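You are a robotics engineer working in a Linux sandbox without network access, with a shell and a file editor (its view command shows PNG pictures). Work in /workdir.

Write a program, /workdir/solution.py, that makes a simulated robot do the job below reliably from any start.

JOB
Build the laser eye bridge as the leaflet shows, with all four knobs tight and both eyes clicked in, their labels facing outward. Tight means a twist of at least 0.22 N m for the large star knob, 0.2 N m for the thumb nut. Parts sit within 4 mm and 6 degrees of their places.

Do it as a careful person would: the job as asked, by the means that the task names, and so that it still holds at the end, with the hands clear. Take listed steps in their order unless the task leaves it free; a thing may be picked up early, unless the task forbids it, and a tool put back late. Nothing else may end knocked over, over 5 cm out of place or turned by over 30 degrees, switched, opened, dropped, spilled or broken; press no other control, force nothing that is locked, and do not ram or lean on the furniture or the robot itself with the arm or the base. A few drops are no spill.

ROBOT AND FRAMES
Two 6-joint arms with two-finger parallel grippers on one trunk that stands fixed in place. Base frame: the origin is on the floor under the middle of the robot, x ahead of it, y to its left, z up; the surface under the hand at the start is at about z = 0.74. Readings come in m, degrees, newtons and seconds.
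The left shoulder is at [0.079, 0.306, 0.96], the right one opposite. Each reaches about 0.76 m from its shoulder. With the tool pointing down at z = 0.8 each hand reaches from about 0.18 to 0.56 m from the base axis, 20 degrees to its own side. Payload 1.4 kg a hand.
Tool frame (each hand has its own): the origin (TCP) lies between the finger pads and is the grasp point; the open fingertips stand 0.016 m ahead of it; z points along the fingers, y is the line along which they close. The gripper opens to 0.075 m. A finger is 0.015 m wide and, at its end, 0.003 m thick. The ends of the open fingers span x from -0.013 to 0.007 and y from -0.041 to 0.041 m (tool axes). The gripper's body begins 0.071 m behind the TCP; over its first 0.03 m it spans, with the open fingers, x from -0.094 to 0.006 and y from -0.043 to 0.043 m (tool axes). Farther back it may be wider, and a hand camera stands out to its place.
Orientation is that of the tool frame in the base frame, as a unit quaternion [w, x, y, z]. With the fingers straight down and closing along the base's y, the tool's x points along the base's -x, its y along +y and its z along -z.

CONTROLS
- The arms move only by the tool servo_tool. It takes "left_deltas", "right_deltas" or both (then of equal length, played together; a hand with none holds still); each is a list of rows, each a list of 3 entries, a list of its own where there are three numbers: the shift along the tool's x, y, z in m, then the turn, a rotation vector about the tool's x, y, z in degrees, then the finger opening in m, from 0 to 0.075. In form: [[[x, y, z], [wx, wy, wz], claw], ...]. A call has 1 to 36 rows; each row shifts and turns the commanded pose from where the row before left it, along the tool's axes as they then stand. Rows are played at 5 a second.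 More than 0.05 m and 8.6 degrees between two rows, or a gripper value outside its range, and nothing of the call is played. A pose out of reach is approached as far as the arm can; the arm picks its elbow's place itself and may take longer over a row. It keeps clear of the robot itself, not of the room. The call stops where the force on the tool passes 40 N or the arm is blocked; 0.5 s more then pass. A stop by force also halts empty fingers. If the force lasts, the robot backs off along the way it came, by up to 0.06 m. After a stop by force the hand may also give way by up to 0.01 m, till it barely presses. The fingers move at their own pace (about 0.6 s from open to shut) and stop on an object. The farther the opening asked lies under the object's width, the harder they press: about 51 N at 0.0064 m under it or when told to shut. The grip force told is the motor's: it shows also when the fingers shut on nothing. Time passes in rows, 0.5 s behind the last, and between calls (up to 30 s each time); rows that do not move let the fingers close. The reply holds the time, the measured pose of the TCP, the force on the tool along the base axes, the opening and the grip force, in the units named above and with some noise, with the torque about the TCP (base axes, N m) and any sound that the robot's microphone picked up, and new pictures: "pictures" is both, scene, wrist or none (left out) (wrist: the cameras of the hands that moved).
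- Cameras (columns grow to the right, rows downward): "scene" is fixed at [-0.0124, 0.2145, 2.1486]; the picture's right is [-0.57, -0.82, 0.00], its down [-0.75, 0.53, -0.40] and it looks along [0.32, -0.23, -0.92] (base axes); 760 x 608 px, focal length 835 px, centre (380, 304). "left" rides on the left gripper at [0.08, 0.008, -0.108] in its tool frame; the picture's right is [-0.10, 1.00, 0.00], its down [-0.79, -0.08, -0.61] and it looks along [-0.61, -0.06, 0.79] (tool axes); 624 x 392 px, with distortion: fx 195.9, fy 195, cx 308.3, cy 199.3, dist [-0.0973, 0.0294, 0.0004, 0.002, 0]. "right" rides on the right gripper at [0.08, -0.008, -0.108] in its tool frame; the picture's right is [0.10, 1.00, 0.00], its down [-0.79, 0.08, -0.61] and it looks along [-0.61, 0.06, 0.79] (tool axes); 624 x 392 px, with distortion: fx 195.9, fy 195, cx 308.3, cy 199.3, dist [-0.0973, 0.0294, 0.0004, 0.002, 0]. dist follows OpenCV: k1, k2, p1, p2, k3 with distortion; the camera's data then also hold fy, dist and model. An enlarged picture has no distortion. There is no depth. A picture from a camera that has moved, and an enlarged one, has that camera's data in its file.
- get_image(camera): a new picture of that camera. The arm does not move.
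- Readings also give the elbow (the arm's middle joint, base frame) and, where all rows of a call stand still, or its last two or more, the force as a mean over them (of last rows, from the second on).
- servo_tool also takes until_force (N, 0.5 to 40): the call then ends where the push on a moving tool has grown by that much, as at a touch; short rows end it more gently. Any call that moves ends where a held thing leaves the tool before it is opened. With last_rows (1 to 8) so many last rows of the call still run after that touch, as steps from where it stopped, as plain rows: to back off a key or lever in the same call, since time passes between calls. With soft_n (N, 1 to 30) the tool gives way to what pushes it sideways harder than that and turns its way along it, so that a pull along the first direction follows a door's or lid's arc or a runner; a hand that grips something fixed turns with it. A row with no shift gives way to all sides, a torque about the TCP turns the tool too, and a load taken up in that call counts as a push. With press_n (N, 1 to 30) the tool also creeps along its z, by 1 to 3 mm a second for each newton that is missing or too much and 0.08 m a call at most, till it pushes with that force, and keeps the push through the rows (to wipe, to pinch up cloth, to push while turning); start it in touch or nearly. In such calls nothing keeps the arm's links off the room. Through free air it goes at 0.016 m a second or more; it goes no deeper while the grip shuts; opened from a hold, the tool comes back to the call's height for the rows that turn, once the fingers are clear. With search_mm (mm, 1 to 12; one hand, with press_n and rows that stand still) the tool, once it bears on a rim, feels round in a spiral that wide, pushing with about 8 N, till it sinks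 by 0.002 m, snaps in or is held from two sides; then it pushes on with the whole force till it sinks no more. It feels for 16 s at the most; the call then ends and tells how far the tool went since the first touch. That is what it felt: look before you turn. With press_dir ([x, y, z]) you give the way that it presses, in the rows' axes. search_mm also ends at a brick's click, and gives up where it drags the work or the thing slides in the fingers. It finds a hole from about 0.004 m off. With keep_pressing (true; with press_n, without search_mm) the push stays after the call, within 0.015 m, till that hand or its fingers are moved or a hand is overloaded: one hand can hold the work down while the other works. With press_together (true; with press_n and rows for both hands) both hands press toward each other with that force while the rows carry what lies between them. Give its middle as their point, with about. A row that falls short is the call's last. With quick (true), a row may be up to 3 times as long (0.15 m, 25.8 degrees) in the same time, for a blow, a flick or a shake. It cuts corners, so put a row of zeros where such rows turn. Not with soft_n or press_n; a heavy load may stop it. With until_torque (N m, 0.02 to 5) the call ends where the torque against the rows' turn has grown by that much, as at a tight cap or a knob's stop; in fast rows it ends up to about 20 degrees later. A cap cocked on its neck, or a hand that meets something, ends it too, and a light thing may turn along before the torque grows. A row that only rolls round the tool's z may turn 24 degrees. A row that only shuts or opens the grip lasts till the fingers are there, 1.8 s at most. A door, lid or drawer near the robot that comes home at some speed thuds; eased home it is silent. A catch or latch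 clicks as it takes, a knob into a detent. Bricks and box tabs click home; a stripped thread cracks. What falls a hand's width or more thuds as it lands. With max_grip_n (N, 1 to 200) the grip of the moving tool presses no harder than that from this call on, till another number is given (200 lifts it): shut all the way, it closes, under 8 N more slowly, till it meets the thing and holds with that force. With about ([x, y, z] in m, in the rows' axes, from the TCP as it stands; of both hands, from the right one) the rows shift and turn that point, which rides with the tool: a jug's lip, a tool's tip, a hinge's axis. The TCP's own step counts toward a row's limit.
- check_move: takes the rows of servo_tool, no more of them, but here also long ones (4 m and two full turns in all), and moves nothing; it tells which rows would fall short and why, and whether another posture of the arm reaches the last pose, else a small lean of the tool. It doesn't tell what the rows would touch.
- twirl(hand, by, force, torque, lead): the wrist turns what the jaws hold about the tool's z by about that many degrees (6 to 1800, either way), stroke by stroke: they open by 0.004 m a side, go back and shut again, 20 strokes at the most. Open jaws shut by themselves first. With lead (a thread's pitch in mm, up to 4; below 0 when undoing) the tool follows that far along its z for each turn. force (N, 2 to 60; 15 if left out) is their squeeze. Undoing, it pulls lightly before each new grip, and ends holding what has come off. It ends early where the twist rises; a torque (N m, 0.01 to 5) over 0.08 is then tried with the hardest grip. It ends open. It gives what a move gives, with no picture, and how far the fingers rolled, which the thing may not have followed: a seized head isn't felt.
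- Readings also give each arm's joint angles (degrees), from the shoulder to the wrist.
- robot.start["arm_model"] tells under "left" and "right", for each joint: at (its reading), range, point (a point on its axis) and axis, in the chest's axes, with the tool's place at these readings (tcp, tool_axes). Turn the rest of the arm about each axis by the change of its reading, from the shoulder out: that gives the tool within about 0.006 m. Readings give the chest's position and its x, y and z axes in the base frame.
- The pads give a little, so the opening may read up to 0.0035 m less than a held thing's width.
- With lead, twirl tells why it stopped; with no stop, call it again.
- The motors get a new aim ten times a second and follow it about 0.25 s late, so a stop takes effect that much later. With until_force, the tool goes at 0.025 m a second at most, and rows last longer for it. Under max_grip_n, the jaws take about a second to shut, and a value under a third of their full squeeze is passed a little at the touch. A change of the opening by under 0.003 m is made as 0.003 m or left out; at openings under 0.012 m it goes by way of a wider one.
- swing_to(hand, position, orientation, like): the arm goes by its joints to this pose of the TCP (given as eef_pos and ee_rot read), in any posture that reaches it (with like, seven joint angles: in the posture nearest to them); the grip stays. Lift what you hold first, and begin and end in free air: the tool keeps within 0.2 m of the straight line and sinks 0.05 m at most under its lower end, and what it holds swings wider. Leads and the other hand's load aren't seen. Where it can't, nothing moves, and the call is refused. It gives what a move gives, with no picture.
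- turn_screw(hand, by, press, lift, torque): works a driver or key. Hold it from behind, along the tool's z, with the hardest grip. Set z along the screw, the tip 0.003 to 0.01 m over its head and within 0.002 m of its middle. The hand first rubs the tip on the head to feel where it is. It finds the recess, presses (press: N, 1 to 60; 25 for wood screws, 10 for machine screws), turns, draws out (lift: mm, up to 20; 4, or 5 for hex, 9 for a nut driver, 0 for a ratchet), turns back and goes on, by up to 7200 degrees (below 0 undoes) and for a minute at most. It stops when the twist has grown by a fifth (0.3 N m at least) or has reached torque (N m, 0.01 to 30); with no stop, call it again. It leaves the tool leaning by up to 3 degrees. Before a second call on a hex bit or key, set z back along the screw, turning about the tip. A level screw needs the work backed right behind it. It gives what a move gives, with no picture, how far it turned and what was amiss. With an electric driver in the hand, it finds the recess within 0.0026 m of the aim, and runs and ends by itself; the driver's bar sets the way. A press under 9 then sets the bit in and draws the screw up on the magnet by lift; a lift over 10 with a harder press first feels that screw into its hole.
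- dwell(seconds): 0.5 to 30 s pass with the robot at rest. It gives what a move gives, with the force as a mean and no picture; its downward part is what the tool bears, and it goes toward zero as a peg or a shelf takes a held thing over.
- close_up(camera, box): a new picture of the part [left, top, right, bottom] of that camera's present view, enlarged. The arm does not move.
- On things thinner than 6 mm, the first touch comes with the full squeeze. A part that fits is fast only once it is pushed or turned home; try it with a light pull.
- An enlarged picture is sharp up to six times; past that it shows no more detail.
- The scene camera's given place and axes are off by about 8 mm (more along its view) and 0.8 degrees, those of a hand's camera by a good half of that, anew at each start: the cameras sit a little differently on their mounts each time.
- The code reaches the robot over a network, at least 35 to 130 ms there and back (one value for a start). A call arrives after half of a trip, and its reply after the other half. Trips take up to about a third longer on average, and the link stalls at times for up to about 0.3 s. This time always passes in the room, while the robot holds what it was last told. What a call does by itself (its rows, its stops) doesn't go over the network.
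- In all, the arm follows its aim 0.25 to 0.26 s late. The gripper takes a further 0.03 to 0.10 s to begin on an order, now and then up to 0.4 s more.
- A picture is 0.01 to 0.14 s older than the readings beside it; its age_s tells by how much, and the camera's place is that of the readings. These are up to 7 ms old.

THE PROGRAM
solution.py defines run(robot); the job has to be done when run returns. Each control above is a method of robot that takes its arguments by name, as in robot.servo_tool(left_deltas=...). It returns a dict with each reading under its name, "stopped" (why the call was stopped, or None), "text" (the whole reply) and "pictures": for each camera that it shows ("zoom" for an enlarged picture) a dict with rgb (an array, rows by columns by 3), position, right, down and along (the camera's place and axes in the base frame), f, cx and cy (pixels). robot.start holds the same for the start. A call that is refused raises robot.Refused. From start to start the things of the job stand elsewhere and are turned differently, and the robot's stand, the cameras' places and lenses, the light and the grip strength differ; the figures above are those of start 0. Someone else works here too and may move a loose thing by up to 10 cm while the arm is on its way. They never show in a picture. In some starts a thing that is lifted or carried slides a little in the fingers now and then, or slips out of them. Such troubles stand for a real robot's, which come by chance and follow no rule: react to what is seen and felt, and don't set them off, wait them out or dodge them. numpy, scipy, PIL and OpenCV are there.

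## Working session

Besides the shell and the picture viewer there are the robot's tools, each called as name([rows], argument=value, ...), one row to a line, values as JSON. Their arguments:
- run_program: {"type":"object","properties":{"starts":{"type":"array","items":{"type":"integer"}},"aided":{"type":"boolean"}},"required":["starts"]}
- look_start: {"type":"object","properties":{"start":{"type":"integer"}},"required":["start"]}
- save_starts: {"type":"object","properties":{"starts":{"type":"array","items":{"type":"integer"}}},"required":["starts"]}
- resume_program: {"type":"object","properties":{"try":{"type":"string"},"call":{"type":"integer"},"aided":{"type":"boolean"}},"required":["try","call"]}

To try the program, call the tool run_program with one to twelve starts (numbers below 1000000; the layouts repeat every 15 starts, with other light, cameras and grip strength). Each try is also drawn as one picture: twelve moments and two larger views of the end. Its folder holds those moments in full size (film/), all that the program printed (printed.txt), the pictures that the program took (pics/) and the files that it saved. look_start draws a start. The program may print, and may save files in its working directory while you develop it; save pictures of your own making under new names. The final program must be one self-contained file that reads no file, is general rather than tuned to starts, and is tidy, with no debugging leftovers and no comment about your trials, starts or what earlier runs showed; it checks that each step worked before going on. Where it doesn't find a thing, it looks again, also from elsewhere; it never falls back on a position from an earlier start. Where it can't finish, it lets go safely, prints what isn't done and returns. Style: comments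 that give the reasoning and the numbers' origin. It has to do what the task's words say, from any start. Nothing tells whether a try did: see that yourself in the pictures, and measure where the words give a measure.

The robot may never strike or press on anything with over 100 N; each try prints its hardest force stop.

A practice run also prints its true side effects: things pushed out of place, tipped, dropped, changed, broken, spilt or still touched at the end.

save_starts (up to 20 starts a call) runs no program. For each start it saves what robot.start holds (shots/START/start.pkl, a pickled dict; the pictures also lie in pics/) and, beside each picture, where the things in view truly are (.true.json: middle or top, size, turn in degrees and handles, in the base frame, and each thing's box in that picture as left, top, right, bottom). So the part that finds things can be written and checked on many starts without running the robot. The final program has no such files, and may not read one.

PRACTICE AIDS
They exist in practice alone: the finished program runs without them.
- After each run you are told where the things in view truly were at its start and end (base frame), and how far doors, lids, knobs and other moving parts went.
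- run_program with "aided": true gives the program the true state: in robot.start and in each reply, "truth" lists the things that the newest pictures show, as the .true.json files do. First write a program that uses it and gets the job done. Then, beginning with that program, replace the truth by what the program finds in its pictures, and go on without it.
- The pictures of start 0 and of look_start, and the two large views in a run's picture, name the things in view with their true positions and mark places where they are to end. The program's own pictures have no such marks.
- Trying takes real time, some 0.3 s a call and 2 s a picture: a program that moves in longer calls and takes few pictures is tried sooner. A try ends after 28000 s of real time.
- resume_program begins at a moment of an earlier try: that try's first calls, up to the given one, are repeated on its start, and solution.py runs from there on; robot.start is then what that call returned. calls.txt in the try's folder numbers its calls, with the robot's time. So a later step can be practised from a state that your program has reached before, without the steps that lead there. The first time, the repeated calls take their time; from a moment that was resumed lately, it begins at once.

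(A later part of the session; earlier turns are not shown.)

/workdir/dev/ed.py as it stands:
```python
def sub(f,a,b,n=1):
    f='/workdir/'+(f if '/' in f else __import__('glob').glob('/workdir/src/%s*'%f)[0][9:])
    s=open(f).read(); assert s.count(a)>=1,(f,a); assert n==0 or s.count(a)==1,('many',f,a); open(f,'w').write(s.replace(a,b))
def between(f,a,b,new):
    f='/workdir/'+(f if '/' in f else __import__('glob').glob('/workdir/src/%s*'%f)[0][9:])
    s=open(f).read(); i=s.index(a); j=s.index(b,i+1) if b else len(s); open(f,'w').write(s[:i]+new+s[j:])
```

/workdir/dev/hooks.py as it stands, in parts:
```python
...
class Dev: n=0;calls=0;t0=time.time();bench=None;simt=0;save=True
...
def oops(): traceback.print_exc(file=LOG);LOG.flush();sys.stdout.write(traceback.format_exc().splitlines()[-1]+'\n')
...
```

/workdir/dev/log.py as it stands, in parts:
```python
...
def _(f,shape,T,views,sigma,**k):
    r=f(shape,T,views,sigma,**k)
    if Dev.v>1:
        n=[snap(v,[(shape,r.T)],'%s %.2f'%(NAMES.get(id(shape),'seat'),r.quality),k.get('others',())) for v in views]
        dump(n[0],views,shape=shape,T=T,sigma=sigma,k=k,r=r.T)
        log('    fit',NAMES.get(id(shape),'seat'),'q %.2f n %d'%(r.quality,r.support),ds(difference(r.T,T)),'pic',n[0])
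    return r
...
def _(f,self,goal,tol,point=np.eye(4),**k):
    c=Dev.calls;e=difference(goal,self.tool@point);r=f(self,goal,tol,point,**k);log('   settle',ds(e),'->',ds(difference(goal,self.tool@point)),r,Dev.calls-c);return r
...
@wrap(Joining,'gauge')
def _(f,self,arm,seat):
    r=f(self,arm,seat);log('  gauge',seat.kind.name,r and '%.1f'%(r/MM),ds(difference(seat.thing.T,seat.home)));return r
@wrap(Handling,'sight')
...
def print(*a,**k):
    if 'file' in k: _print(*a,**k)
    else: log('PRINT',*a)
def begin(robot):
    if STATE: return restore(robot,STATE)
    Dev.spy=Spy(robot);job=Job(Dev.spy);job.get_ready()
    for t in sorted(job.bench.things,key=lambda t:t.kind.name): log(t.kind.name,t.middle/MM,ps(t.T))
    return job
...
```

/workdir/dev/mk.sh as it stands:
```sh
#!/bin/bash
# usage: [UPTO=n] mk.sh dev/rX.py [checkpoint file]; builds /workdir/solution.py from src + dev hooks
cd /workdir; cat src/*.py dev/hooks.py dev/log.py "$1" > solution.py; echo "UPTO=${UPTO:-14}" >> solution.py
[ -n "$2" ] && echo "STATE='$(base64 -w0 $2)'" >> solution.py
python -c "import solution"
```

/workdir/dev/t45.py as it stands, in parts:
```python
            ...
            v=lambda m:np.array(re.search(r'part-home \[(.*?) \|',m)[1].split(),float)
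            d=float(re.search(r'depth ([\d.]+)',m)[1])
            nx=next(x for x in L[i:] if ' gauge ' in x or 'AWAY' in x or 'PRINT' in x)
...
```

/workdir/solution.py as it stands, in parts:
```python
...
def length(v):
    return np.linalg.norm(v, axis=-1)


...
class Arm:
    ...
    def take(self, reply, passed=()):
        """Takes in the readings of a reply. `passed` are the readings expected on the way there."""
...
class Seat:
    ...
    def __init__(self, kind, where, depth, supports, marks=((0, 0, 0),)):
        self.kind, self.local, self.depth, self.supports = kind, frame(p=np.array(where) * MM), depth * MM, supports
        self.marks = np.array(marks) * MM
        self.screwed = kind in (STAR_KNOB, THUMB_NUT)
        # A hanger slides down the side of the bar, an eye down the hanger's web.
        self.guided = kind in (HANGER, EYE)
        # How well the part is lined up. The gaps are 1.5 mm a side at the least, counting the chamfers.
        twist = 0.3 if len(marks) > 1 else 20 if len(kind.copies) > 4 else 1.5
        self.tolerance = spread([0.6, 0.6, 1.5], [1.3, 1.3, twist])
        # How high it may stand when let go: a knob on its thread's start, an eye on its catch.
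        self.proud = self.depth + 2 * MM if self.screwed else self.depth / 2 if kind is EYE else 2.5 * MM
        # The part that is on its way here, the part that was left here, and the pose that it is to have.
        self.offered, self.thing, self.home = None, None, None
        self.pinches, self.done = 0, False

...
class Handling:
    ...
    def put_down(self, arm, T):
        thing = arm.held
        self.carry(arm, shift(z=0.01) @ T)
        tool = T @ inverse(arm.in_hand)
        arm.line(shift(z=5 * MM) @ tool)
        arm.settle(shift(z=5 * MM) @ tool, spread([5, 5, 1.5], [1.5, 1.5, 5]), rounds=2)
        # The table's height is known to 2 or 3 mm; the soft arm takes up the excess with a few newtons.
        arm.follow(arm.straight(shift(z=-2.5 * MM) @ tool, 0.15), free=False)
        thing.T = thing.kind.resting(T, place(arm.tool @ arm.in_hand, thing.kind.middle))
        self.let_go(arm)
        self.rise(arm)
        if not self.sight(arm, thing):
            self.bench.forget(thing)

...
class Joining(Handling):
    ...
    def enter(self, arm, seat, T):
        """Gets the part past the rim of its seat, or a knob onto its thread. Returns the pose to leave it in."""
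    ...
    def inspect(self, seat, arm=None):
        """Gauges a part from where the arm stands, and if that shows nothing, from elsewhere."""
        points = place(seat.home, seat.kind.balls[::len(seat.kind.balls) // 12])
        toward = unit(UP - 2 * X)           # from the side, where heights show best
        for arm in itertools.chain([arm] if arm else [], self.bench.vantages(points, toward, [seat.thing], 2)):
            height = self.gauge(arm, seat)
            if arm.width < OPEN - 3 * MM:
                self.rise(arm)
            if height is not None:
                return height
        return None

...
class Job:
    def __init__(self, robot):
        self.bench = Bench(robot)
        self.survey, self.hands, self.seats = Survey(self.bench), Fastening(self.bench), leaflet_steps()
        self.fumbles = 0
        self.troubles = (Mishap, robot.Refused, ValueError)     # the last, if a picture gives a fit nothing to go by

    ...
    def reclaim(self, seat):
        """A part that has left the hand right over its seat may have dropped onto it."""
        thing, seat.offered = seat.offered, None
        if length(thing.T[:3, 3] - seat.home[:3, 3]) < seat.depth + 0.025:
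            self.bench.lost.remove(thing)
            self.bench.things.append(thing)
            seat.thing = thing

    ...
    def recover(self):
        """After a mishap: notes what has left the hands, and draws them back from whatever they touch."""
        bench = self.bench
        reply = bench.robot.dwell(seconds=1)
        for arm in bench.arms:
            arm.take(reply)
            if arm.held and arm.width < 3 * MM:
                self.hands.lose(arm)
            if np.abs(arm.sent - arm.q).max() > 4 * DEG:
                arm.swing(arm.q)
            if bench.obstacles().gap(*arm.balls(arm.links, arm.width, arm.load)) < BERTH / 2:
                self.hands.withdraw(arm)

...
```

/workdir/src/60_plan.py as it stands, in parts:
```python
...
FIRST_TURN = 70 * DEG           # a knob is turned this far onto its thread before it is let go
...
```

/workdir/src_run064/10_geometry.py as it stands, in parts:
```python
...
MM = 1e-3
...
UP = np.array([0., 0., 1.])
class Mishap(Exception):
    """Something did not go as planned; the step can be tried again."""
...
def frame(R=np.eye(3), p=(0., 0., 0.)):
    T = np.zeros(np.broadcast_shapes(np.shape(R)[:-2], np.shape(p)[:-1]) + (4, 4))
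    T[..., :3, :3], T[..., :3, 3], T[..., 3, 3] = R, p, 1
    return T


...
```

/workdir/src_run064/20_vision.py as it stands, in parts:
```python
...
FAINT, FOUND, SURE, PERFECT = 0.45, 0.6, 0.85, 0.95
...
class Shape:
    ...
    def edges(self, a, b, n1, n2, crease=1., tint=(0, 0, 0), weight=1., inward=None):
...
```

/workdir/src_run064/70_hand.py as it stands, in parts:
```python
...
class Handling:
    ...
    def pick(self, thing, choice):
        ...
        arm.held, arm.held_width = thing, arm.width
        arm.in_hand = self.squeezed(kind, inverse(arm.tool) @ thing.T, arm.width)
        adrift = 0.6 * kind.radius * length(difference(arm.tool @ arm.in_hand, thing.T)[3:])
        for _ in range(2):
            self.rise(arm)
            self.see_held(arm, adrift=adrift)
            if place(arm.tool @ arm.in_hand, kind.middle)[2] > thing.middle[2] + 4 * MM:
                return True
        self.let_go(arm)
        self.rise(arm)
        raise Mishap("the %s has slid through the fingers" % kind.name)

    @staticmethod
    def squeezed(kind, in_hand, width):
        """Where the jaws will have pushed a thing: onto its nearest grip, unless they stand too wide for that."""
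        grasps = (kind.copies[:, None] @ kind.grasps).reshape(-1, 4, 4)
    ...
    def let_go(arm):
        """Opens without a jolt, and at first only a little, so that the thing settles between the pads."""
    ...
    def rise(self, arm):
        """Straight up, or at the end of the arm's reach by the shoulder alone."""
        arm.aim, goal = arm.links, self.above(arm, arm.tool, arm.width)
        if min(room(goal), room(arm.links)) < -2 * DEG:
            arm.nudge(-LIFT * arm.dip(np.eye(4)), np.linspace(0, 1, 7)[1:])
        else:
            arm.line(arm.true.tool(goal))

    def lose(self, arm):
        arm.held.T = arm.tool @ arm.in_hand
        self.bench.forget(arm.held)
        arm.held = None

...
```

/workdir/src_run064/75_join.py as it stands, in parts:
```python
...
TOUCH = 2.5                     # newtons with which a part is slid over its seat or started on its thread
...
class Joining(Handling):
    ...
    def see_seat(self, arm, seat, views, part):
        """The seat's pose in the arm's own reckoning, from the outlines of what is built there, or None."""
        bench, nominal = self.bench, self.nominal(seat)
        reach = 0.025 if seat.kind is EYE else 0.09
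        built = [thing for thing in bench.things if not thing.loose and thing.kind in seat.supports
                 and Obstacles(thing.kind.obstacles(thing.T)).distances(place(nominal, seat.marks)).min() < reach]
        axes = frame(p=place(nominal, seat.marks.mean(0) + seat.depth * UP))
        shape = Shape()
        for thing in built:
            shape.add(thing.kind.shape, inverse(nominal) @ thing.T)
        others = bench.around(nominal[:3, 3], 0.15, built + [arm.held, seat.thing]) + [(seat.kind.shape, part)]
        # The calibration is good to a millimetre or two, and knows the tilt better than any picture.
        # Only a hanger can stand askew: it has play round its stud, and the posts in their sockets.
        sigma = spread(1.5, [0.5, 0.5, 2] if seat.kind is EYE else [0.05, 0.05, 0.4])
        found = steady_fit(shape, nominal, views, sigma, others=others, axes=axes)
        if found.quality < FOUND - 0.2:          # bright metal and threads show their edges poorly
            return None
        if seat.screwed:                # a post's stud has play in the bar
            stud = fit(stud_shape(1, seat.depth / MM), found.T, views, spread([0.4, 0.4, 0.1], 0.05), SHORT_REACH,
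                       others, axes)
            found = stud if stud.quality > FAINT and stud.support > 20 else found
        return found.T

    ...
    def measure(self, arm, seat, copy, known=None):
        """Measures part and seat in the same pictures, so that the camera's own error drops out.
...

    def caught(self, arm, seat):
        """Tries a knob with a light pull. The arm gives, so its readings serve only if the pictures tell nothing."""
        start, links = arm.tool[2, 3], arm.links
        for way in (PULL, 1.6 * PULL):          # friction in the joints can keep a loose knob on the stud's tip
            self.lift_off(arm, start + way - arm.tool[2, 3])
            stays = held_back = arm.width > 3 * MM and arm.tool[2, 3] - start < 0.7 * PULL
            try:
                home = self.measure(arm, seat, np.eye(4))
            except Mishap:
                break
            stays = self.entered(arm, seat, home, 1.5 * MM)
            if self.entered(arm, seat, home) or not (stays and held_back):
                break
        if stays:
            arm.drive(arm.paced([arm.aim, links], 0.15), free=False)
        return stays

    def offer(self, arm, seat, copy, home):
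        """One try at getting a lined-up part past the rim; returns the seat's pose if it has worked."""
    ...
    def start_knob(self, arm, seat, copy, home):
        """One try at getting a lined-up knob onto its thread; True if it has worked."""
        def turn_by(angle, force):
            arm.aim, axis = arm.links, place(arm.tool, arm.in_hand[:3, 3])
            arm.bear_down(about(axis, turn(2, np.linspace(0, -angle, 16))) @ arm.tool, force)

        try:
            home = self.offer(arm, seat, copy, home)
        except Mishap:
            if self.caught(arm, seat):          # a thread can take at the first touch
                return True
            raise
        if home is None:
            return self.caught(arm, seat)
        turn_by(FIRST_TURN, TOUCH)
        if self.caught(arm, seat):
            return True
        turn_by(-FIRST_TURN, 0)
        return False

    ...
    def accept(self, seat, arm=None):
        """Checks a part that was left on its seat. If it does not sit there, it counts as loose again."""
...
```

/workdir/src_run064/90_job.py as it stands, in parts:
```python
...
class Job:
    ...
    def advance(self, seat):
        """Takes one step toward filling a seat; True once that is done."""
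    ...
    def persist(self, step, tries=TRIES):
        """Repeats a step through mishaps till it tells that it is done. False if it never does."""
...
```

```bash
cd /workdir && grep -n "support" src/20_vision.py; grep -n "PULL\b" src/60_plan.py | head -3; grep -n "left the" -B6 -A4 src/40_arm.py | cut -d- -f2-; grep -n "def forget" -A10 src/50_bench.py | cut -d- -f2-; grep -n "def catch_up" -A28 src/55_survey.py | cut -d- -f2-; python - <<'E'
import glob,re,collections,numpy as np
R=collections.defaultdict(list)
for f in sorted(glob.glob('runs/0[45]*/log.txt')+glob.glob('runs/063_*/log.txt')):
    kind=None
    for l in open(f):
        m=re.search(r'PICK ([a-z ]+) \[',l)
        if m: kind=m[1]
        m=re.search(r'fit seat q ([\d.]+) n (\d+) \[(\S+) (\S+) (\S+)',l)
        if m and float(m[1])>=.4: R[kind].append([float(x) for x in m.groups()])
for k,v in R.items():
    v=np.array(v);p=v[:,0]*v[:,1];d=np.linalg.norm(v[:,2:],axis=1)
    print(k,len(v),'min product',np.sort(p)[:4].round(),'jumps>3.5mm:',[(round(a),round(q,2),round(b,1)) for a,q,b in zip(p[d>3.5],v[d>3.5,0],d[d>3.5])][:24])
E
```

```text
197:Fit = namedtuple("Fit", "T quality support covariance")
325:    return other.quality > found.quality + 0.05 and other.support > 0.9 * found.support
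340:        if best is None or found.support * found.quality > best.support * best.quality:
10:PULL = 7 * MM                   # and led up this far to try it; much more would lift the post from its socket
60:            motions += [*turned, shift(z=self.depth + PULL) @ turned[1]]
58:    def forget(self, thing):
        self.things.remove(thing)
        self.lost.append(thing)

    def around(self, point, radius, without=()):
        """Shapes and poses of the things that come within `radius` of a point."""
        return [(thing.kind.shape, thing.T) for thing in self.things
                if thing not in without and length(thing.middle - point) < radius + thing.kind.radius]

    # -- pictures ------------------------------------------------------------------------------

18:    def catch_up(self):
        """Looks whether someone has moved things, and searches for those that were lost."""
        lost, self.bench.lost = self.bench.lost, []
        self.refuted += lost
        self.scan(self.bench.scene)
        for thing in lost:
            self.find([thing.kind], thing.middle)

    def missing(self):
        wanted = {BASE: 1, LEAFLET: 1, RACK: 1, **PARTS}
        return [kind for kind, count in wanted.items() if len(self.bench.all_of(kind)) < count]

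    def viewpoints(self, near=None):
        """The scene camera, a close look round the place `near`, and the hands' cameras from high over the table."""
        bench = self.bench
        for arm in bench.arms:
            bench.park(arm)
        yield bench.scene
        if near is not None:
            yield from bench.vantages(np.r_[near[:2], TABLE] + MM * circle(120, 0, n=12), UP, count=2)
        stops = []
        for arm, (heading, out, tilt) in itertools.product(bench.arms, (
                (-25, 0.28, 15), (15, 0.28, 15), (-55, 0.3, 10), (-40, 0.42, 25), (0, 0.42, 25), (40, 0.3, 10))):
            heading *= arm.side * DEG
            T = frame(p=np.r_[arm.shoulder[:2], 1.] + out * level_axis(heading / DEG)) @ pointing(heading, tilt * DEG)
            stops.append((0 if near is None else length(place(T, [0, 0, 0.28]) - near), arm, arm.true.links(T)))
        for _, arm, links in sorted(stops, key=lambda stop: stop[0]):
            try:
                bench.go(arm, links)
reflector strip 385 min product [268. 271. 306. 311.] jumps>3.5mm: [(1010, np.float64(0.78), np.float64(3.9)), (1232, np.float64(0.89), np.float64(4.0)), (1238, np.float64(0.94), np.float64(3.6)), (1027, np.float64(0.77), np.float64(3.9)), (1285, np.float64(0.9), np.float64(3.9)), (1045, np.float64(0.85), np.float64(3.9)), (1157, np.float64(0.93), np.float64(3.6)), (963, np.float64(0.75), np.float64(3.8)), (1216, np.float64(0.87), np.float64(4.1)), (1196, np.float64(0.95), np.float64(3.7)), (945, np.float64(0.76), np.float64(3.8)), (1361, np.float64(0.92), np.float64(3.6)), (1299, np.float64(0.91), np.float64(4.1)), (1168, np.float64(0.93), np.float64(4.1)), (1198, np.float64(0.92), np.float64(3.8)), (1180, np.float64(0.84), np.float64(3.9)), (1088, np.float64(0.87), np.float64(3.7)), (1162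, np.float64(0.9), np.float64(3.7)), (1025, np.float64(0.77), np.float64(3.8)), (1282, np.float64(0.91), np.float64(4.0)), (1163, np.float64(0.92), np.float64(3.7)), (1184, np.float64(0.92), np.float64(3.7)), (1083, np.float64(0.8), np.float64(3.7)), (1074, np.float64(0.81), np.float64(3.5))]
post 632 min product [159. 303. 340. 342.] jumps>3.5mm: [(529, np.float64(0.94), np.float64(3.6))]
spacer 607 min product [33. 43. 49. 55.] jumps>3.5mm: []
cross bar 358 min product [101. 128. 130. 130.] jumps>3.5mm: [(198, np.float64(0.53), np.float64(4.2))]
star knob 1075 min product [117. 117. 120. 121.] jumps>3.5mm: [(545, np.float64(0.74), np.float64(4.5)), (557, np.float64(0.73), np.float64(3.5)), (562, np.float64(0.73), np.float64(3.6)), (490, np.float64(0.7), np.float64(4.1)), (403, np.float64(0.69), np.float64(3.9)), (298, np.float64(0.7), np.float64(5.8)), (254, np.float64(0.55), np.float64(3.5)), (410, np.float64(0.71), np.float64(4.1)), (262, np.float64(0.53), np.float64(3.9)), (366, np.float64(0.65), np.float64(3.5)), (358, np.float64(0.65), np.float64(4.5)), (409, np.float64(0.71), np.float64(4.4)), (170, np.float64(0.46), np.float64(5.0)), (448, np.float64(0.72), np.float64(4.1)), (143, np.float64(0.59), np.float64(3.7)), (411, np.float64(0.76), np.float64(4.1)), (243, np.float64(0.62), np.float64(4.2)), (313, np.float64(0.61), np.float64(5.0)), (160, np.float64(0.48), np.float64(4.6)), (194, np.float64(0.75), np.float64(4.1)), (138, np.float64(0.48), np.float64(3.9)), (326, np.float64(0.62), np.float64(5.3)), (184, np.float64(0.68), np.float64(4.3)), (459, np.float64(0.72), np.float64(4.0))]
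hanger 764 min product [70. 83. 85. 87.] jumps>3.5mm: [(377, np.float64(0.92), np.float64(3.9)), (345, np.float64(0.88), np.float64(4.0)), (334, np.float64(0.82), np.float64(3.7)), (242, np.float64(0.85), np.float64(3.8))]
thumb nut 891 min product [2. 2. 3. 5.] jumps>3.5mm: [(223, np.float64(0.75), np.float64(6.0)), (330, np.float64(0.83), np.float64(3.8)), (25, np.float64(0.41), np.float64(10.8)), (235, np.float64(0.72), np.float64(3.9)), (5, np.float64(0.47), np.float64(4.5)), (24, np.float64(0.41), np.float64(5.7)), (31, np.float64(0.52), np.float64(8.8)), (400, np.float64(0.89), np.float64(3.7)), (35, np.float64(0.51), np.float64(4.5)), (364, np.float64(0.73), np.float64(3.6)), (361, np.float64(0.74), np.float64(3.6)), (34, np.float64(0.44), np.float64(4.5)), (392, np.float64(0.87), np.float64(3.5)), (21, np.float64(0.4), np.float64(11.8)), (17, np.float64(0.48), np.float64(4.9)), (20, np.float64(0.41), np.float64(6.8)), (373, np.float64(0.86), np.float64(4.1)), (488, np.float64(0.93), np.float64(4.1)), (28, np.float64(0.49), np.float64(5.7))]
laser eye 761 min product [163. 166. 174. 174.] jumps>3.5mm: [(357, np.float64(0.96), np.float64(4.1)), (417, np.float64(0.88), np.float64(3.8)), (362, np.float64(0.82), np.float64(3.8)), (336, np.float64(0.79), np.float64(3.7)), (323, np.float64(0.8), np.float64(3.6)), (357, np.float64(0.88), np.float64(3.6)), (395, np.float64(0.93), np.float64(3.7)), (398, np.float64(0.93), np.float64(4.0)), (225, np.float64(0.67), np.float64(4.7)), (249, np.float64(0.68), np.float64(4.8)), (455, np.float64(0.95), np.float64(4.1)), (490, np.float64(0.95), np.float64(4.3)), (387, np.float64(0.89), np.float64(3.5)), (413, np.float64(0.93), np.float64(3.5)), (400, np.float64(0.93), np.float64(3.7)), (353, np.float64(0.89), np.float64(3.6)), (472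, np.float64(0.92), np.float64(3.5)), (488, np.float64(0.94), np.float64(3.6)), (267, np.float64(0.77), np.float64(4.9)), (302, np.float64(0.8), np.float64(4.6)), (233, np.float64(0.71), np.float64(5.4)), (174, np.float64(0.61), np.float64(6.4)), (193, np.float64(0.66), np.float64(5.8)), (250, np.float64(0.69), np.float64(5.5))]
None 20 min product [122. 140. 167. 180.] jumps>3.5mm: [(279, np.float64(0.72), np.float64(4.4))]
```

```bash
cd /workdir && python - <<'E'
import glob,re,collections,numpy as np
R=[]
for f in sorted(glob.glob('runs/0[45]*/log.txt')+glob.glob('runs/063_*/log.txt')):
    kind=None;L=open(f).read().splitlines()
    for i,l in enumerate(L):
        m=re.search(r'PICK ([a-z ]+) \[',l)
        if m: kind=m[1]
        m=re.search(r'fit seat q ([\d.]+) n (\d+)',l)
        if m and kind=='thumb nut' and 'measure' in L[i+1]:
            z=float(re.search(r'part-home \[\S+ \S+ (\S+)',L[i+1])[1])
            c=any('CAUGHT' in x for x in L[i+2:i+4])
            R.append((float(m[1])*int(m[2]),z,c))
R=np.array(R)
print('line-up',np.sort(R[R[:,2]==0,0])[:12].round(),(R[:,2]==0).sum())
print('pull',np.sort(R[R[:,2]==1,0])[:20].round(),(R[:,2]==1).sum())
print('pull heights',np.sort(R[R[:,2]==1,1])[-25:])
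E
cp -r src src_before_065
python - <<'E'
exec(open('/workdir/dev/ed.py').read())
sub('75','''        if found.quality < FOUND - 0.2:          # bright metal and threads show their edges poorly
            return None
''','''        # Bright metal and threads show their edges poorly. Fewer than 40 confirmed points, as when the
        # view is along the bar, are matched just as well by stray edges.
        if found.quality < FOUND - 0.2 or found.quality * found.support < 40:
            return None
''')
sub('75','''    def caught(self, arm, seat):''','''    def caught(self, arm, seat, home):''')
sub('75','''home = self.measure(arm, seat, np.eye(4))''','''home = self.measure(arm, seat, np.eye(4), home)''')
sub('75','''        try:
            home = self.offer(arm, seat, copy, home)
        except Mishap:
            if self.caught(arm, seat):          # a thread can take at the first touch
                return True
            raise
        if home is None:
            return self.caught(arm, seat)
        turn_by(FIRST_TURN, TOUCH)
        if self.caught(arm, seat):
''','''        try:
            reached = self.offer(arm, seat, copy, home)
        except Mishap:
            if self.caught(arm, seat, home):    # a thread can take at the first touch
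                return True
            raise
        if reached is None:
            return self.caught(arm, seat, home)
        turn_by(FIRST_TURN, TOUCH)
        if self.caught(arm, seat, reached):
''')
E
sed -n 1,27p src/60_plan.py; grep -n "Mishap" src/40_arm.py src/50_bench.py; grep -n "offered" src/*.py
```

```text
line-up [ 28. 137. 144. 172. 182. 184. 197. 209. 215. 216. 217. 226.] 451
pull [ 3.  7. 10. 12. 14. 15. 17. 17. 22. 23. 24. 31. 51. 56. 57. 58. 61. 63.
 64. 65.] 92
pull heights [ 8.41  8.44  8.54  8.56  8.6   8.62  8.69  8.72  8.76  8.81  8.81  8.83
  8.86  8.89  8.96  9.2   9.33  9.53 10.32 10.44 11.52 12.43 12.57 16.24
 16.8 ]
# ----------------------------------------------------------------------------------------------
# Planning: which hand takes a thing how, and where it is set down on the way
# ----------------------------------------------------------------------------------------------

LIFT = 0.035                    # a hand comes down on a thing, and leaves with it, straight over this height
UP_AND_DOWN = shift(z=np.array([0, LIFT]))
ALL_ROUND = np.vstack([UP_AND_DOWN, frame(p=circle(45, 15, n=4) * MM)])         # room to draw back any way
LEAD_IN = np.array([0., -8., 10.]) * MM         # where a part arrives, from its first touch with its seat
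FIRST_TURN = 70 * DEG           # a knob is turned this far onto its thread before it is let go
PULL = 7 * MM                   # and led up this far to try it; much more would lift the post from its socket
REGRASP = 4.                    # the cost of setting a thing down and taking it anew
LAST_RESORT = 60.               # that of letting it tip over, which is for things that have fallen awkwardly
# Ways to close on a thing: cost, room between the jaws (mm), their skew about the upright, lean and
# swivel (degrees), and how far the hand stays short of its grip (mm). Jaws that are askew turn the
# thing or hold it by their edges; like a short grip, that is only good enough to fetch it nearer.
Closing = namedtuple("Closing", "cost spare skew lean swivel short", defaults=(0, 0, 0, 0))
CLOSINGS = sorted([Closing(0., 18), Closing(0.6, 9), Closing(3., 14, short=4)] + [
    Closing(cost, spare, sign * skew, sign * lean, sign * swivel, short) for sign in (-1, 1)
    for cost, spare, skew, lean, swivel, short in (
        (1.5, 20, 10, 0, 0, 0), (3., 30, 20, 0, 0, 0), (5., 45, 35, 0, 0, 0), (8., 60, 50, 0, 0, 0),
        (3., 14, 0, 10, 0, 0), (6., 16, 0, 20, 0, 0), (3., 14, 0, 0, 1.7, 4), (7., 14, 0, 0, 1.2, 7))])
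ROUGH = 2.                      # closings that cost more than this do not take a part to its seat
RELEASE = 12 * MM               # room between the jaws on letting go

Choice = namedtuple("Choice", "cost arm tool opening")


src/40_arm.py:278:            raise Mishap("a pose is out of reach")
src/40_arm.py:284:            raise Mishap("the %s hand did not get there (%s)" % (self.name, stopped))
src/50_bench.py:183:            raise Mishap("there is no free way for the %s hand" % arm.name)
src/60_plan.py:48:        self.offered, self.thing, self.home = None, None, None
src/75_join.py:219:        seat.offered, seat.home = thing, T
src/75_join.py:221:        seat.thing, seat.offered = thing, None
src/90_job.py:40:        elif seat.offered in self.bench.lost:
src/90_job.py:54:        thing, seat.offered = seat.offered, None
```

```bash
cd /workdir && python - <<'E'
exec(open('/workdir/dev/ed.py').read())
sub('75','''        """Gauges a part from where the arm stands, and if that shows nothing, from elsewhere."""''',
'''        """Gauges a part from where the arm stands, and if that shows nothing, from elsewhere. So too if
        a knob seems to be off its thread, since taking up one that is on it could lift the bridge."""''')
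sub('75','''            if height is not None:
                return height
''','''            if height is not None and not (seat.screwed and height > seat.proud):
                return height
''')
sub('75','''        thing = arm.held
        seat.offered, seat.home = thing, T
        thing.T = self.enter(arm, seat, T)
        seat.thing, seat.offered = thing, None
''','''        thing, seat.home = arm.held, T
        thing.T = self.enter(arm, seat, T)
        seat.thing = thing
''')
sub('60','''        # The part that is on its way here, the part that was left here, and the pose that it is to have.
        self.offered, self.thing, self.home = None, None, None
''','''        self.thing, self.home = None, None      # the part that was left here, and the pose that it is to have
''')
sub('90','''        self.fumbles = 0
        self.troubles''','''        self.fumbles, self.fumbled = 0, None                    # mishaps with one grasp, and the part that had the last
        self.troubles''')
sub('90','''        elif seat.offered in self.bench.lost:''','''        elif self.fumbled in self.bench.lost:''')
sub('90','''        """A part that has left the hand right over its seat may have dropped onto it."""
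        thing, seat.offered = seat.offered, None
        if length(thing.T[:3, 3] - seat.home[:3, 3]) < seat.depth + 0.025:
''','''        """A part that has left the hand right over its seat may have dropped onto it, or be held by its thread."""
        thing, self.fumbled = self.fumbled, None
        awaited = thing.kind is seat.kind and seat.home is not None
        if awaited and length(thing.T[:3, 3] - seat.home[:3, 3]) < seat.depth + 0.025:
''')
sub('90','''            arm.take(reply)
            if arm.held and''','''            arm.take(reply)
            self.fumbled = arm.held or self.fumbled
            if arm.held and''')
E
python dev/build.py; awk 'length>120' solution.py; cat dev/r6.py; ls runs/063_start133/ck*.bin | tail -22; grep -n "checkpoint\|CK" runs/063_start133/log.txt | tail -16; grep -n "checkpoint\|CK" runs/054_start107/log.txt | tail -16; grep -n "checkpoint\|CK" runs/056_start118/log.txt | tail -16
```

```text
unused []
2929 lines
def run(robot):
    job=begin(robot);Dev.v=2
    try:
        seat=next(s for s in job.seats if not s.done)
        job.persist(lambda:job.advance(seat) or (seat.thing and not seat.thing.loose),16)
    except Exception: oops()
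    checkpoint(job,'end')
runs/063_start133/ck0748.bin
runs/063_start133/ck0780.bin
runs/063_start133/ck0982.bin
runs/063_start133/ck0995.bin
runs/063_start133/ck1038.bin
runs/063_start133/ck1149.bin
runs/063_start133/ck1154.bin
runs/063_start133/ck1165.bin
runs/063_start133/ck1175.bin
runs/063_start133/ck1188.bin
runs/063_start133/ck1198.bin
runs/063_start133/ck1212.bin
runs/063_start133/ck1240.bin
runs/063_start133/ck1256.bin
runs/063_start133/ck1259.bin
runs/063_start133/ck1272.bin
runs/063_start133/ck1282.bin
runs/063_start133/ck1296.bin
runs/063_start133/ck1306.bin
runs/063_start133/ck1317.bin
runs/063_start133/ck1339.bin
runs/063_start133/ck1355.bin
1132:[2111 c1198 2272s] === checkpoint 1198 laser eye
1134:[2111 c1199 2272s] PICK laser eye [329.05  79.37 764.92] right cost 1.4 tilt 35 open 58 pinch [ 0.  -4.5 43. ]
1150:[2132 c1212 2285s] === checkpoint 1212 laser eye held
1184:[2162 c1240 2326s] === checkpoint 1240 laser eye
1205:[2188 c1256 2352s] === checkpoint 1256 laser eye
1210:[2195 c1259 2357s] === checkpoint 1259 laser eye
1212:[2195 c1260 2361s] PICK laser eye [ 534.54 -341.02  748.75] right cost 13.8 tilt 14 open 58 pinch [0.  4.5 7. ]
1227:[2213 c1272 2370s] === checkpoint 1272 laser eye held
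1238:[2231 c1282 2385s] === checkpoint 1282 laser eye
1240:[2231 c1283 2390s] PICK laser eye [329.36 -80.37 748.56] left cost 8.0 tilt 45 open 58 pinch [-0.   4.5 43. ]
1256:[2259 c1296 2403s] === checkpoint 1296 laser eye held
1267:[2279 c1306 2418s] === checkpoint 1306 laser eye
1269:[2279 c1307 2419s] PICK laser eye [349.14 218.69 765.16] left cost 2.1 tilt 30 open 58 pinch [ 0.  -4.5 43. ]
1284:[2292 c1317 2427s] === checkpoint 1317 laser eye held
1313:[2317 c1339 2455s] === checkpoint 1339 laser eye
1335:[2348 c1355 2480s] === checkpoint 1355 end
1076:[1977 c1145 2555s] === checkpoint 1145 laser eye
1078:[1977 c1146 2562s] PICK laser eye [ 238.35 -170.46  748.5 ] right cost 11.8 tilt 36 open 60 pinch [-0.   4.5 25. ]
1093:[1996 c1157 2574s] === checkpoint 1157 laser eye held
1104:[2018 c1169 2600s] === checkpoint 1169 laser eye
1106:[2018 c1170 2601s] PICK laser eye [350.82 179.79 765.18] left cost 3.0 tilt 50 open 58 pinch [ 0.  -4.5 43. ]
1122:[2039 c1181 2614s] === checkpoint 1181 laser eye held
1148:[2063 c1202 2645s] === checkpoint 1202 laser eye
1169:[2086 c1216 2667s] === checkpoint 1216 laser eye
1176:[2100 c1221 2676s] === checkpoint 1221 laser eye
1178:[2100 c1222 2686s] PICK laser eye [ 358.84 -147.2   747.42] left cost 8.5 tilt 51 open 58 pinch [ 0.   4.5 25. ]
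1194:[2124 c1233 2702s] === checkpoint 1233 laser eye held
1205:[2145 c1243 2722s] === checkpoint 1243 laser eye
1207:[2145 c1244 2723s] PICK laser eye [351.98 179.41 765.74] left cost 2.0 tilt 35 open 58 pinch [-0.  -4.5 43. ]
1222:[2157 c1254 2733s] === checkpoint 1254 laser eye held
1256:[2181 c1278 2763s] === checkpoint 1278 laser eye
1277:[2204 c1292 2790s] === checkpoint 1292 end
1106:[2043 c1205 2320s] === checkpoint 1205 laser eye
1108:[2043 c1206 2322s] PICK laser eye [329.99  78.61 765.54] right cost 1.4 tilt 35 open 58 pinch [ 0.  -4.5 43. ]
1124:[2062 c1217 2333s] === checkpoint 1217 laser eye held
1153:[2085 c1239 2362s] === checkpoint 1239 laser eye
1174:[2109 c1254 2386s] === checkpoint 1254 laser eye
1179:[2116 c1257 2390s] === checkpoint 1257 laser eye
1181:[2116 c1258 2395s] PICK laser eye [ 533.19 -343.17  749.25] right cost 13.8 tilt 14 open 58 pinch [0.  4.5 7. ]
1196:[2131 c1268 2404s] === checkpoint 1268 laser eye held
1207:[2149 c1278 2419s] === checkpoint 1278 laser eye
1209:[2149 c1279 2423s] PICK laser eye [327.91 -79.   749.16] left cost 8.1 tilt 45 open 58 pinch [-0.   4.5 43. ]
1225:[2173 c1291 2437s] === checkpoint 1291 laser eye held
1236:[2192 c1301 2453s] === checkpoint 1301 laser eye
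1238:[2192 c1302 2454s] PICK laser eye [351.05 219.38 766.45] left cost 2.1 tilt 30 open 58 pinch [-0.  -4.5 43. ]
1253:[2205 c1312 2462s] === checkpoint 1312 laser eye held
1282:[2227 c1333 2489s] === checkpoint 1333 laser eye
1304:[2256 c1348 2519s] === checkpoint 1348 end
```

```bash
cd /workdir && for r in 054_start107 056_start118 063_start133; do echo $r; grep "checkpoint.*thumb" runs/$r/log.txt | cut -d= -f4 | tr '\n' ';'; echo; done
python - <<'E'
p='/workdir/dev/log.py';s=open(p).read()
s=s.replace("""def _(f,self,arm,seat):
    r=f(self,arm,seat);log('  CAUGHT',r)""","""def _(f,self,arm,seat,home):
    r=f(self,arm,seat,home);log('  CAUGHT',r)""")
s+="Job.fumbled=None\n"
open(p,'w').write(s)
E
cat > dev/r7.py <<'E'
def run(robot):
    job=begin(robot);Dev.v=2
    real=job.hands.inspect;n=[0]
    def once(seat,arm=None):
        h=real(seat,arm);n[0]+=1
        return None if n[0]==1 else h
    job.hands.inspect=once
    try:
        seat=next(s for s in job.seats if not s.done)
        job.persist(lambda:Job.advance.__wrapped__(job,seat) if hasattr(Job.advance,'__wrapped__') else job.advance(seat),16)
        sys.stdout.write('seat done %s\n'%seat.done)
    except Exception: oops()
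E
sed -i 's/^    real=job.hands.inspect;n=\[0\]/    real=Joining.inspect;n=[0]/; s/def once(seat,arm=None)/def once(self,seat,arm=None)/; s/h=real(seat,arm)/h=real(self,seat,arm)/; s/job.hands.inspect=once/Joining.inspect=once/' dev/r7.py; cat dev/r7.py
```

```text
054_start107
 checkpoint 748 thumb nut; checkpoint 759 thumb nut held; checkpoint 789 thumb nut; checkpoint 902 thumb nut; checkpoint 914 thumb nut held; checkpoint 944 thumb nut;
056_start118
 checkpoint 746 thumb nut; checkpoint 761 thumb nut held; checkpoint 791 thumb nut; checkpoint 990 thumb nut; checkpoint 1005 thumb nut held; checkpoint 1042 thumb nut;
063_start133
 checkpoint 734 thumb nut; checkpoint 748 thumb nut held; checkpoint 780 thumb nut; checkpoint 982 thumb nut; checkpoint 995 thumb nut held; checkpoint 1038 thumb nut;
def run(robot):
    job=begin(robot);Dev.v=2
    real=Joining.inspect;n=[0]
    def once(self,seat,arm=None):
        h=real(self,seat,arm);n[0]+=1
        return None if n[0]==1 else h
    Joining.inspect=once
    try:
        seat=next(s for s in job.seats if not s.done)
        job.persist(lambda:Job.advance.__wrapped__(job,seat) if hasattr(Job.advance,'__wrapped__') else job.advance(seat),16)
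        sys.stdout.write('seat done %s\n'%seat.done)
    except Exception: oops()
```

```bash
cd /workdir && dev/mk.sh dev/r7.py runs/054_start107/ck0759.bin
```

```text
(no output)
```

resume_program(try="054_start107", call=759)

```text
start 107: the program ran to its end; ended at 1524 s after 199 calls; force stops 1, the hardest at 44 N; side effects: bridge nut is still touched; picture: runs/066_start107/film.png
truly, at the start (base frame, m): cross bar middle [0.675, -0.198, 0.754], turned 86.0 degrees; bridge post middle [0.63, 0.32, 0.823], turned -90.0 degrees; height spacer middle [0.357, 0.082, 0.749], turned -174.0 degrees; sensor hanger middle [0.536, -0.247, 0.769], turned -32.0 degrees; bridge post middle [0.63, 0.26, 0.823], turned -90.0 degrees; height spacer middle [0.604, 0.416, 0.749], turned 30.0 degrees; sensor hanger middle [0.564, -0.13, 0.769], turned 123.0 degrees; reflector strip middle [0.389, -0.473, 0.748], turned 136.0 degrees; large star knob middle [0.486, 0.276, 0.753], turned -149.0 degrees; thumb nut middle [0.432, 0.082, 0.753], turned 0.0 degrees; laser eye middle [0.237, -0.171, 0.748], turned 25.0 degrees; large star knob middle [0.535, 0.358, 0.753], turned -169.0 degrees; thumb nut middle [0.562, 0.231, 0.753], turned 74.0 degrees; laser eye middle [0.356, -0.147, 0.748], turned 157.0 degrees
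truly, at the end (base frame, m): cross bar middle [0.505, -0.001, 0.893], turned 90.0 degrees; sensor hanger middle [0.496, -0.045, 0.87], turned -90.0 degrees; bridge post middle [0.505, 0.125, 0.827], turned -91.0 degrees; height spacer middle [0.504, 0.124, 0.87], turned 20.0 degrees; sensor hanger middle [0.495, 0.045, 0.87], turned -90.0 degrees; reflector strip middle [0.483, 0.0, 0.756], turned -90.0 degrees; large star knob middle [0.505, 0.125, 0.908], turned -180.0 degrees; thumb nut middle [0.513, -0.037, 0.947], turned 10.0 degrees; laser eye middle [0.237, -0.171, 0.748], turned 25.0 degrees; large star knob middle [0.505, -0.125, 0.908], turned 112.0 degrees; thumb nut middle [0.506, -0.046, 0.919], turned -6.0 degrees; laser eye middle [0.356, -0.147, 0.748], turned 157.0 degrees; leaflet middle [0.839, 0.109, 0.873], turned -86.0 degrees
seat done False
```

```bash
cd /workdir && grep -v "    fit\|   line\|   settle\|   bear\|   grip" runs/066_start107/log.txt | cut -c1-190 | head -90
```

```text
[1233 c759 1014s] === checkpoint 759 thumb nut held
[1237 c760 1018s]   go left [-42.  35.  68.  35. -16. -16.] err [-0.1  -0.35  0.41  0.16  0.13 -0.41] 4s
[1237 c760 1018s] MEM peak 130 now 114
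[1239 c764 1022s]   measure: part-home [-10.23 -0.37 22.46 | -0.03 -0.00 -0.28] depth 9.0 seat-nominal [2.67 0.12 -0.26 | 0.01 0.00 0.01]
[1244 c770 1028s]   measure: part-home [0.99 0.70 12.39 | 0.33 -0.72 -1.00] depth 9.0 seat-nominal [1.96 -0.40 0.11 | 0.00 0.00 0.12]
[1246 c774 1033s]   measure: part-home [0.65 0.24 13.90 | 0.23 -0.50 -1.34] depth 9.0 seat-nominal [1.77 -0.30 -0.11 | 0.00 0.00 0.13]
[1264 c782 1061s]   feel [-3.71 0.92 -1.13 | -0.12 0.90 0.40]
[1264 c784 1063s]   measure: part-home [-1.41 0.38 8.52 | 0.26 0.28 0.04] depth 9.0 seat-nominal [1.37 -0.31 -0.78 | 0.02 -0.00 -0.17]
[1270 c788 1076s]   measure: part-home [0.09 -0.34 7.93 | 0.16 0.18 60.31] depth 9.0 seat-nominal [0.64 -0.19 0.43 | -0.00 -0.00 0.16]
[1272 c789 1078s]   CAUGHT True
[1276 c795 1083s]   gauge thumb nut 8.3 [0.68 0.31 8.01 | -0.28 -0.01 -68.77]
[1279 c796 1084s] PRINT Step not done, as the thumb nut does not sit in its place; trying again.
[1281 c797 1085s] === checkpoint 797 thumb nut
[1281 c798 1086s]   scan scene
[1281 c798 1086s] PICK thumb nut [506.58 -44.84 921.61] right cost 1.0 tilt 35 open 42 pinch [-0.  0. 21.]
[1287 c799 1089s]   go left [52.  5. 96. 69.  1.  7.] err [ 0.08  0.14 -2.06  1.46  0.02  0.34] 6s
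[1293 c801 1092s]   go right [30. 27. 78. 35. -2. -1.] err [-0.54 -0.16  0.73  0.09 -0.25  0.19] 12s
[1293 c801 1092s] MEM peak 149 now 119
[1302 c812 1102s]   picked True moved [0.22 -1.33 0.29 | 0.53 -0.36 -0.26] in hand pinch [-0.27 -0.34 22.16]
[1302 c812 1102s] === checkpoint 812 thumb nut held
[1304 c813 1105s]   go right [29. 26. 77. 39. -7. -9.] err [ 0.11  1.44  0.71 -1.67  0.74 -0.71] 2s
[1306 c817 1110s] PRINT Step not done, as the seat of the thumb nut cannot be made out; trying again.
[1308 c818 1113s] === checkpoint 818 thumb nut held
[1310 c819 1116s]   go right [29. 26. 76. 40. -7. -9.] err [-0.04  1.84  1.03 -1.87  0.67 -0.41] 2s
[1311 c823 1121s] PRINT Step not done, as the seat of the thumb nut cannot be made out; trying again.
[1313 c824 1124s] === checkpoint 824 thumb nut held
[1315 c825 1128s]   go right [30. 28. 71. 44. -7. -9.] err [-0.1   1.81  0.8  -1.66  0.31 -0.59] 2s
[1316 c829 1132s] PRINT Step not done, as the seat of the thumb nut cannot be made out; trying again.
[1318 c830 1135s] === checkpoint 830 thumb nut held
[1320 c831 1139s]   go right [ 30.  30.  68.  47.  -7. -10.] err [ 0.19  1.68  1.66 -2.98  0.67 -0.34] 2s
[1322 c835 1143s] PRINT Step not done, as the seat of the thumb nut cannot be made out; trying again.
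[1324 c836 1146s] === checkpoint 836 thumb nut held
[1324 c836 1147s] PUT thumb nut (330.0 80.0 740.0 | 0.0 0.0 0.0)
[1327 c837 1153s] STOPPED servo_tool stopped in row 11 (right hand): the force on the tool passed its limit at 44 N (the readings are from after the stop); the commanded pose is now the meas
[1328 c838 1154s] PRINT Step not done, as the right hand did not get there (stopped in row 11 (right hand): the force on the tool passed its limit at 44 N (the readings are from after the st
[1337 c845 1165s] PRINT Step not done, as the right hand did not get there (it fell short of its aim); trying again.
[1338 c846 1165s] === checkpoint 846 thumb nut
[1338 c846 1165s] === checkpoint 846 thumb nut
[1342 c848 1167s]   go right [ 39.  31.  72.  34.  13. -31.] err [-0.01 -0.08 -0.71  0.5  -0.26  0.13] 4s
[1342 c848 1167s] MEM peak 177 now 150
[1342 c850 1169s]   gauge thumb nut None [-7.88 -3.87 20.17 | -11.05 -19.97 -8.46]
[1346 c851 1171s]   go right [ 35.  28.  78.  29. -11.  16.] err [ 0.14  0.37  0.79 -0.4   0.16 -0.49] 4s
[1346 c853 1173s]   gauge thumb nut None [-7.88 -3.87 20.17 | -11.05 -19.97 -8.46]
[1346 c853 1173s] PRINT Step not done, as the thumb nut does not sit in its place; trying again.
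[1349 c854 1175s] === checkpoint 854 thumb nut
[1349 c855 1175s]   scan scene
[1349 c855 1176s] PICK thumb nut [493.09 -45.88 932.58] right cost 1.1 tilt 28 open 42 pinch [-0. -0. 21.]
[1355 c857 1178s]   go right [ 32.  27.  73.  49. -12. -63.] err [-0.09 -0.12 -0.51  0.37 -0.35  0.42] 6s
[1355 c858 1179s]   SIGHT thumb nut False [0.00 0.00 0.00 | 0.00 0.00 0.00] pic 0
[1355 c858 1179s]   picked False moved [0.00 0.00 0.00 | 0.00 0.00 0.00] in hand pinch 
[1355 c858 1179s] === checkpoint 858 thumb nut
[1355 c860 1181s]   scan scene
[1362 c861 1184s]   go right [-52.   5.  96.  69.  -1.  -7.] err [ 0.14  0.22  0.32  0.24  0.09 -0.06] 7s
[1362 c863 1185s]   scan scene
[1371 c865 1190s]   go left [-51.  41.  84.  42.  -0.  73.] err [-0.3   0.04  0.99  0.06  0.21 -0.09] 9s
[1371 c866 1190s]   scan left
[1378 c867 1193s]   go left [52.  5. 96. 69.  1.  7.] err [-0.12  0.61 -0.69  0.46  0.28  0.33] 7s
[1384 c869 1196s]   go right [ 47.  42.  77.  54.  -1. -25.] err [-0.13 -0.27  0.65 -0.81 -0.32  0.23] 13s
[1384 c870 1197s]   scan right
[1389 c871 1199s]   go right [-52.   5.  96.  69.  -1.  -7.] err [-0.15  0.02  0.32  0.66  0.44 -0.32] 5s
[1394 c872 1201s]   go left [-40.  20.  77.  58.  -0.   1.] err [ 0.19 -0.27  0.87  0.07  0.48 -0.17] 10s
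[1394 c873 1202s]   scan left
[1399 c874 1204s]   go left [52.  5. 96. 69.  1.  7.] err [-0.15  0.47 -0.88  0.55 -0.38  0.04] 5s
[1403 c875 1206s]   go right [41. 16. 81. 53. -1.  0.] err [-0.17 -0.05 -0.44 -0.11 -0.25  0.32] 9s
[1403 c876 1206s]   scan right
[1406 c877 1207s]   go right [ 26.  -6. 104.  62.  -1.   0.] err [ 0.02 -0.15  0.52 -0.08  0.19  0.1 ] 2s
[1406 c878 1208s]   scan right
[1409 c879 1209s]   go right [-52.   5.  96.  69.  -1.  -7.] err [ 0.05  0.13 -0.11 -0.14  0.34 -0.07] 4s
[1413 c880 1211s]   go left [-25.  -2. 101.  66.  -0.   1.] err [ 0.31 -1.14  0.7   0.38  0.13  0.11] 7s
[1413 c881 1211s]   scan left
[1416 c882 1213s]   go left [52.  5. 96. 69.  1.  7.] err [-0.02  1.82 -1.49  0.25  0.02  0.13] 4s
[1421 c883 1215s]   go right [57.  4. 93. 67. -2.  1.] err [-0.17 -0.14 -0.77 -0.45 -0.52  0.18] 8s
[1421 c884 1216s]   scan right
[1426 c885 1218s]   go right [-52.   5.  96.  69.  -1.  -7.] err [ 0.11  0.96  0.28  0.34  0.32 -0.13] 5s
[1430 c886 1220s]   go left [-55.   7.  91.  72.  -0.   1.] err [-0.07 -0.3   0.67 -0.04 -0.15 -0.27] 9s
[1430 c887 1221s]   scan left
[1435 c888 1223s]   go left [52.  5. 96. 69.  1.  7.] err [-0.12 -0.14 -0.36 -0.1  -0.02  0.06] 5s
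[1438 c889 1224s]   go right [-1. 15. 83. 52. -1. -1.] err [-0.12 -0.31 -0.03 -0.06 -0.49  0.13] 8s
[1438 c892 1227s]   scan right
[1443 c893 1228s]   go right [-52.   5.  96.  69.  -1.  -7.] err [-0.12  0.32 -0.18  0.35  0.21 -0.04] 5s
[1446 c894 1230s]   go left [-0. 20. 78. 58. -1.  1.] err [ 0.33  0.31 -0.09  0.03  0.36  0.25] 8s
[1446 c895 1231s]   scan left
[1449 c896 1232s]   go left [52.  5. 96. 69.  1.  7.] err [ 0.01  0.51 -0.47  0.1  -0.03  0.03] 3s
[1451 c897 1233s]   go right [-16.  -6. 104.  62.  -1.  -2.] err [-0.03 -0.24  0.17 -0.06 -0.41 -0.03] 6s
[1451 c899 1234s]   scan right
[1454 c900 1235s]   go right [-52.   5.  96.  69.  -1.  -7.] err [-0.24  0.07 -0.41  0.15  0.19 -0.13] 3s
[1457 c901 1236s]   go left [ 14.  -2. 102.  66.  -1.   0.] err [ 0.26 -0.38  0.29 -0.25 -0.01  0.24] 5s
[1457 c902 1237s]   scan left
[1459 c903 1238s]   go left [52.  5. 96. 69.  1.  7.] err [ 0.06  1.05 -0.78 -0.2  -0.02 -0.05] 2s
[1461 c904 1239s]   go right [-42.   4.  95.  67.  -1.  -3.] err [ 0.08 -0.19 -0.03 -0.32 -0.24  0.1 ] 4s
```

```bash
cd /workdir && python - <<'E'
import glob,re,collections,numpy as np
R=collections.defaultdict(list)
for f in sorted(glob.glob('runs/05[4-7]*/log.txt')+glob.glob('runs/063_*/log.txt')):
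    st=None
    for l in open(f):
        if 'CAUGHT True' in l: st='after start'
        if 'SCREW' in l: st='at screw'
        m=re.search(r'depth ([\d.]+)',l)
        if m: d=float(m[1])
        m=re.search(r'gauge (star knob|thumb nut) (\S+)',l)
        if m and st: R[m[1],st].append(np.nan if m[2]=='None' else float(m[2])-d); st=None
for k,v in R.items(): print(k,len(v),np.isnan(v).sum(),np.nanpercentile(v,[0,10,50,90,100]).round(1))
exec(open('/workdir/dev/ed.py').read())
sub('75','''            self.let_go(arm)
        self.accept(seat, arm)
''','''            self.let_go(arm)
        if seat.screwed:                # the pull has shown that it is on its thread, of which it takes about 1 mm
            thing.T, thing.loose = frame(thing.T[:3, :3], T[:3, 3] + (seat.depth - MM) * UP), False
            self.rise(arm)
        else:
            self.accept(seat, arm)
''')
sub('90','''            seat.thing = thing
''','''            seat.thing, thing.T = thing, frame(seat.home[:3, :3], thing.T[:3, 3])
''')
E
grep -n "def nearest" -A8 src/30_things.py | cut -d- -f2-; grep -n "flips\|copies" src/30_things.py | head -20
```

```text
('star knob', 'after start') 54 0 [-2.8 -2.4 -1.7 -1.  -0.7]
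('star knob', 'at screw') 54 0 [-2.7 -2.  -1.5 -1.  -0.3]
('thumb nut', 'after start') 53 8 [-2.3 -1.4 -0.9 -0.4  0. ]
('thumb nut', 'at screw') 54 0 [-1.8 -1.1 -0.5 -0.2  2.6]
239:    def nearest(self, T, other):
        """Of the poses that have the same outline as T, the one nearest to another."""
        poses = (T @ self.copies[:, None] @ self.flips).reshape(-1, 4, 4)
        return poses[np.abs(poses - other).sum((1, 2)).argmin()]

    def headings(self, T, step):
        """Turns about the upright, in steps, that make T look different."""
        alike = (self.copies[:, :3, :3] @ T[2, :3] @ T[2, :3] > 0.999).sum()
        return np.arange(0, 2 * np.pi / alike - 1e-6, step)
155:    copies: the turns that leave it the same
159:    flips:  the axes of half turns that leave its outline the same, but move its `markings`
163:    def __init__(self, name, colour, shape, boxes, copies=(np.eye(4),), grips=(), weight=0.3, flips=(), markings=(),
165:        self.name, self.colour, self.shape, self.copies = name, colour, shape, np.array(copies)
173:        self.flips = np.array([np.eye(4)] + [about(self.middle, turn(axis, np.pi)) for axis in flips])
215:            new = all((self.copies[:, :3, :3] @ up @ -plane[:3]).max() < 0.97 for up in ups)
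234:        ups = np.array([R @ rest[2, :3] for rest in self.rests for R in self.copies[:, :3, :3]]) @ T[:3, :3].T
241:        poses = (T @ self.copies[:, None] @ self.flips).reshape(-1, 4, 4)
246:        alike = (self.copies[:, :3, :3] @ T[2, :3] @ T[2, :3] > 0.999).sum()
306:             flips=[0], markings=[PATTERN])
339:           flips=[0, 1, 2], markings=[LABEL, WINDOW])
```

```bash
cd /workdir && python - <<'E'
exec(open('/workdir/dev/ed.py').read())
sub('75','''of which it takes about 1 mm
            thing.T, thing.loose = frame(thing.T[:3, :3], T[:3, 3] + (seat.depth - MM) * UP), False''',
'''of which it takes 1 or 2 mm
            thing.T, thing.loose = frame(thing.T[:3, :3], T[:3, 3] + (seat.depth - 1.5 * MM) * UP), False''')
sub('90','''awaited = thing.kind is seat.kind and seat.home is not None''','''awaited = thing.kind is seat.kind and thing.sure and seat.home is not None''')
E
cat > dev/r7.py <<'E'
def run(robot):
    job=begin(robot);Dev.v=2
    real=Joining.caught;n=[0]
    def once(self,arm,seat,home):
        r=real(self,arm,seat,home)
        if r and not n[0]:
            n[0]=1;job.fumbled=arm.held;self.lose(arm);self.let_go(arm);raise Mishap('test')
        return r
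    Joining.caught=once
    try:
        for seat in [s for s in job.seats if not s.done][:2]:
            job.persist(lambda:job.advance(seat),16)
            sys.stdout.write('seat done %s\n'%seat.done)
    except Exception: oops()
E
dev/mk.sh dev/r7.py runs/054_start107/ck0759.bin
```

```text
(no output)
```

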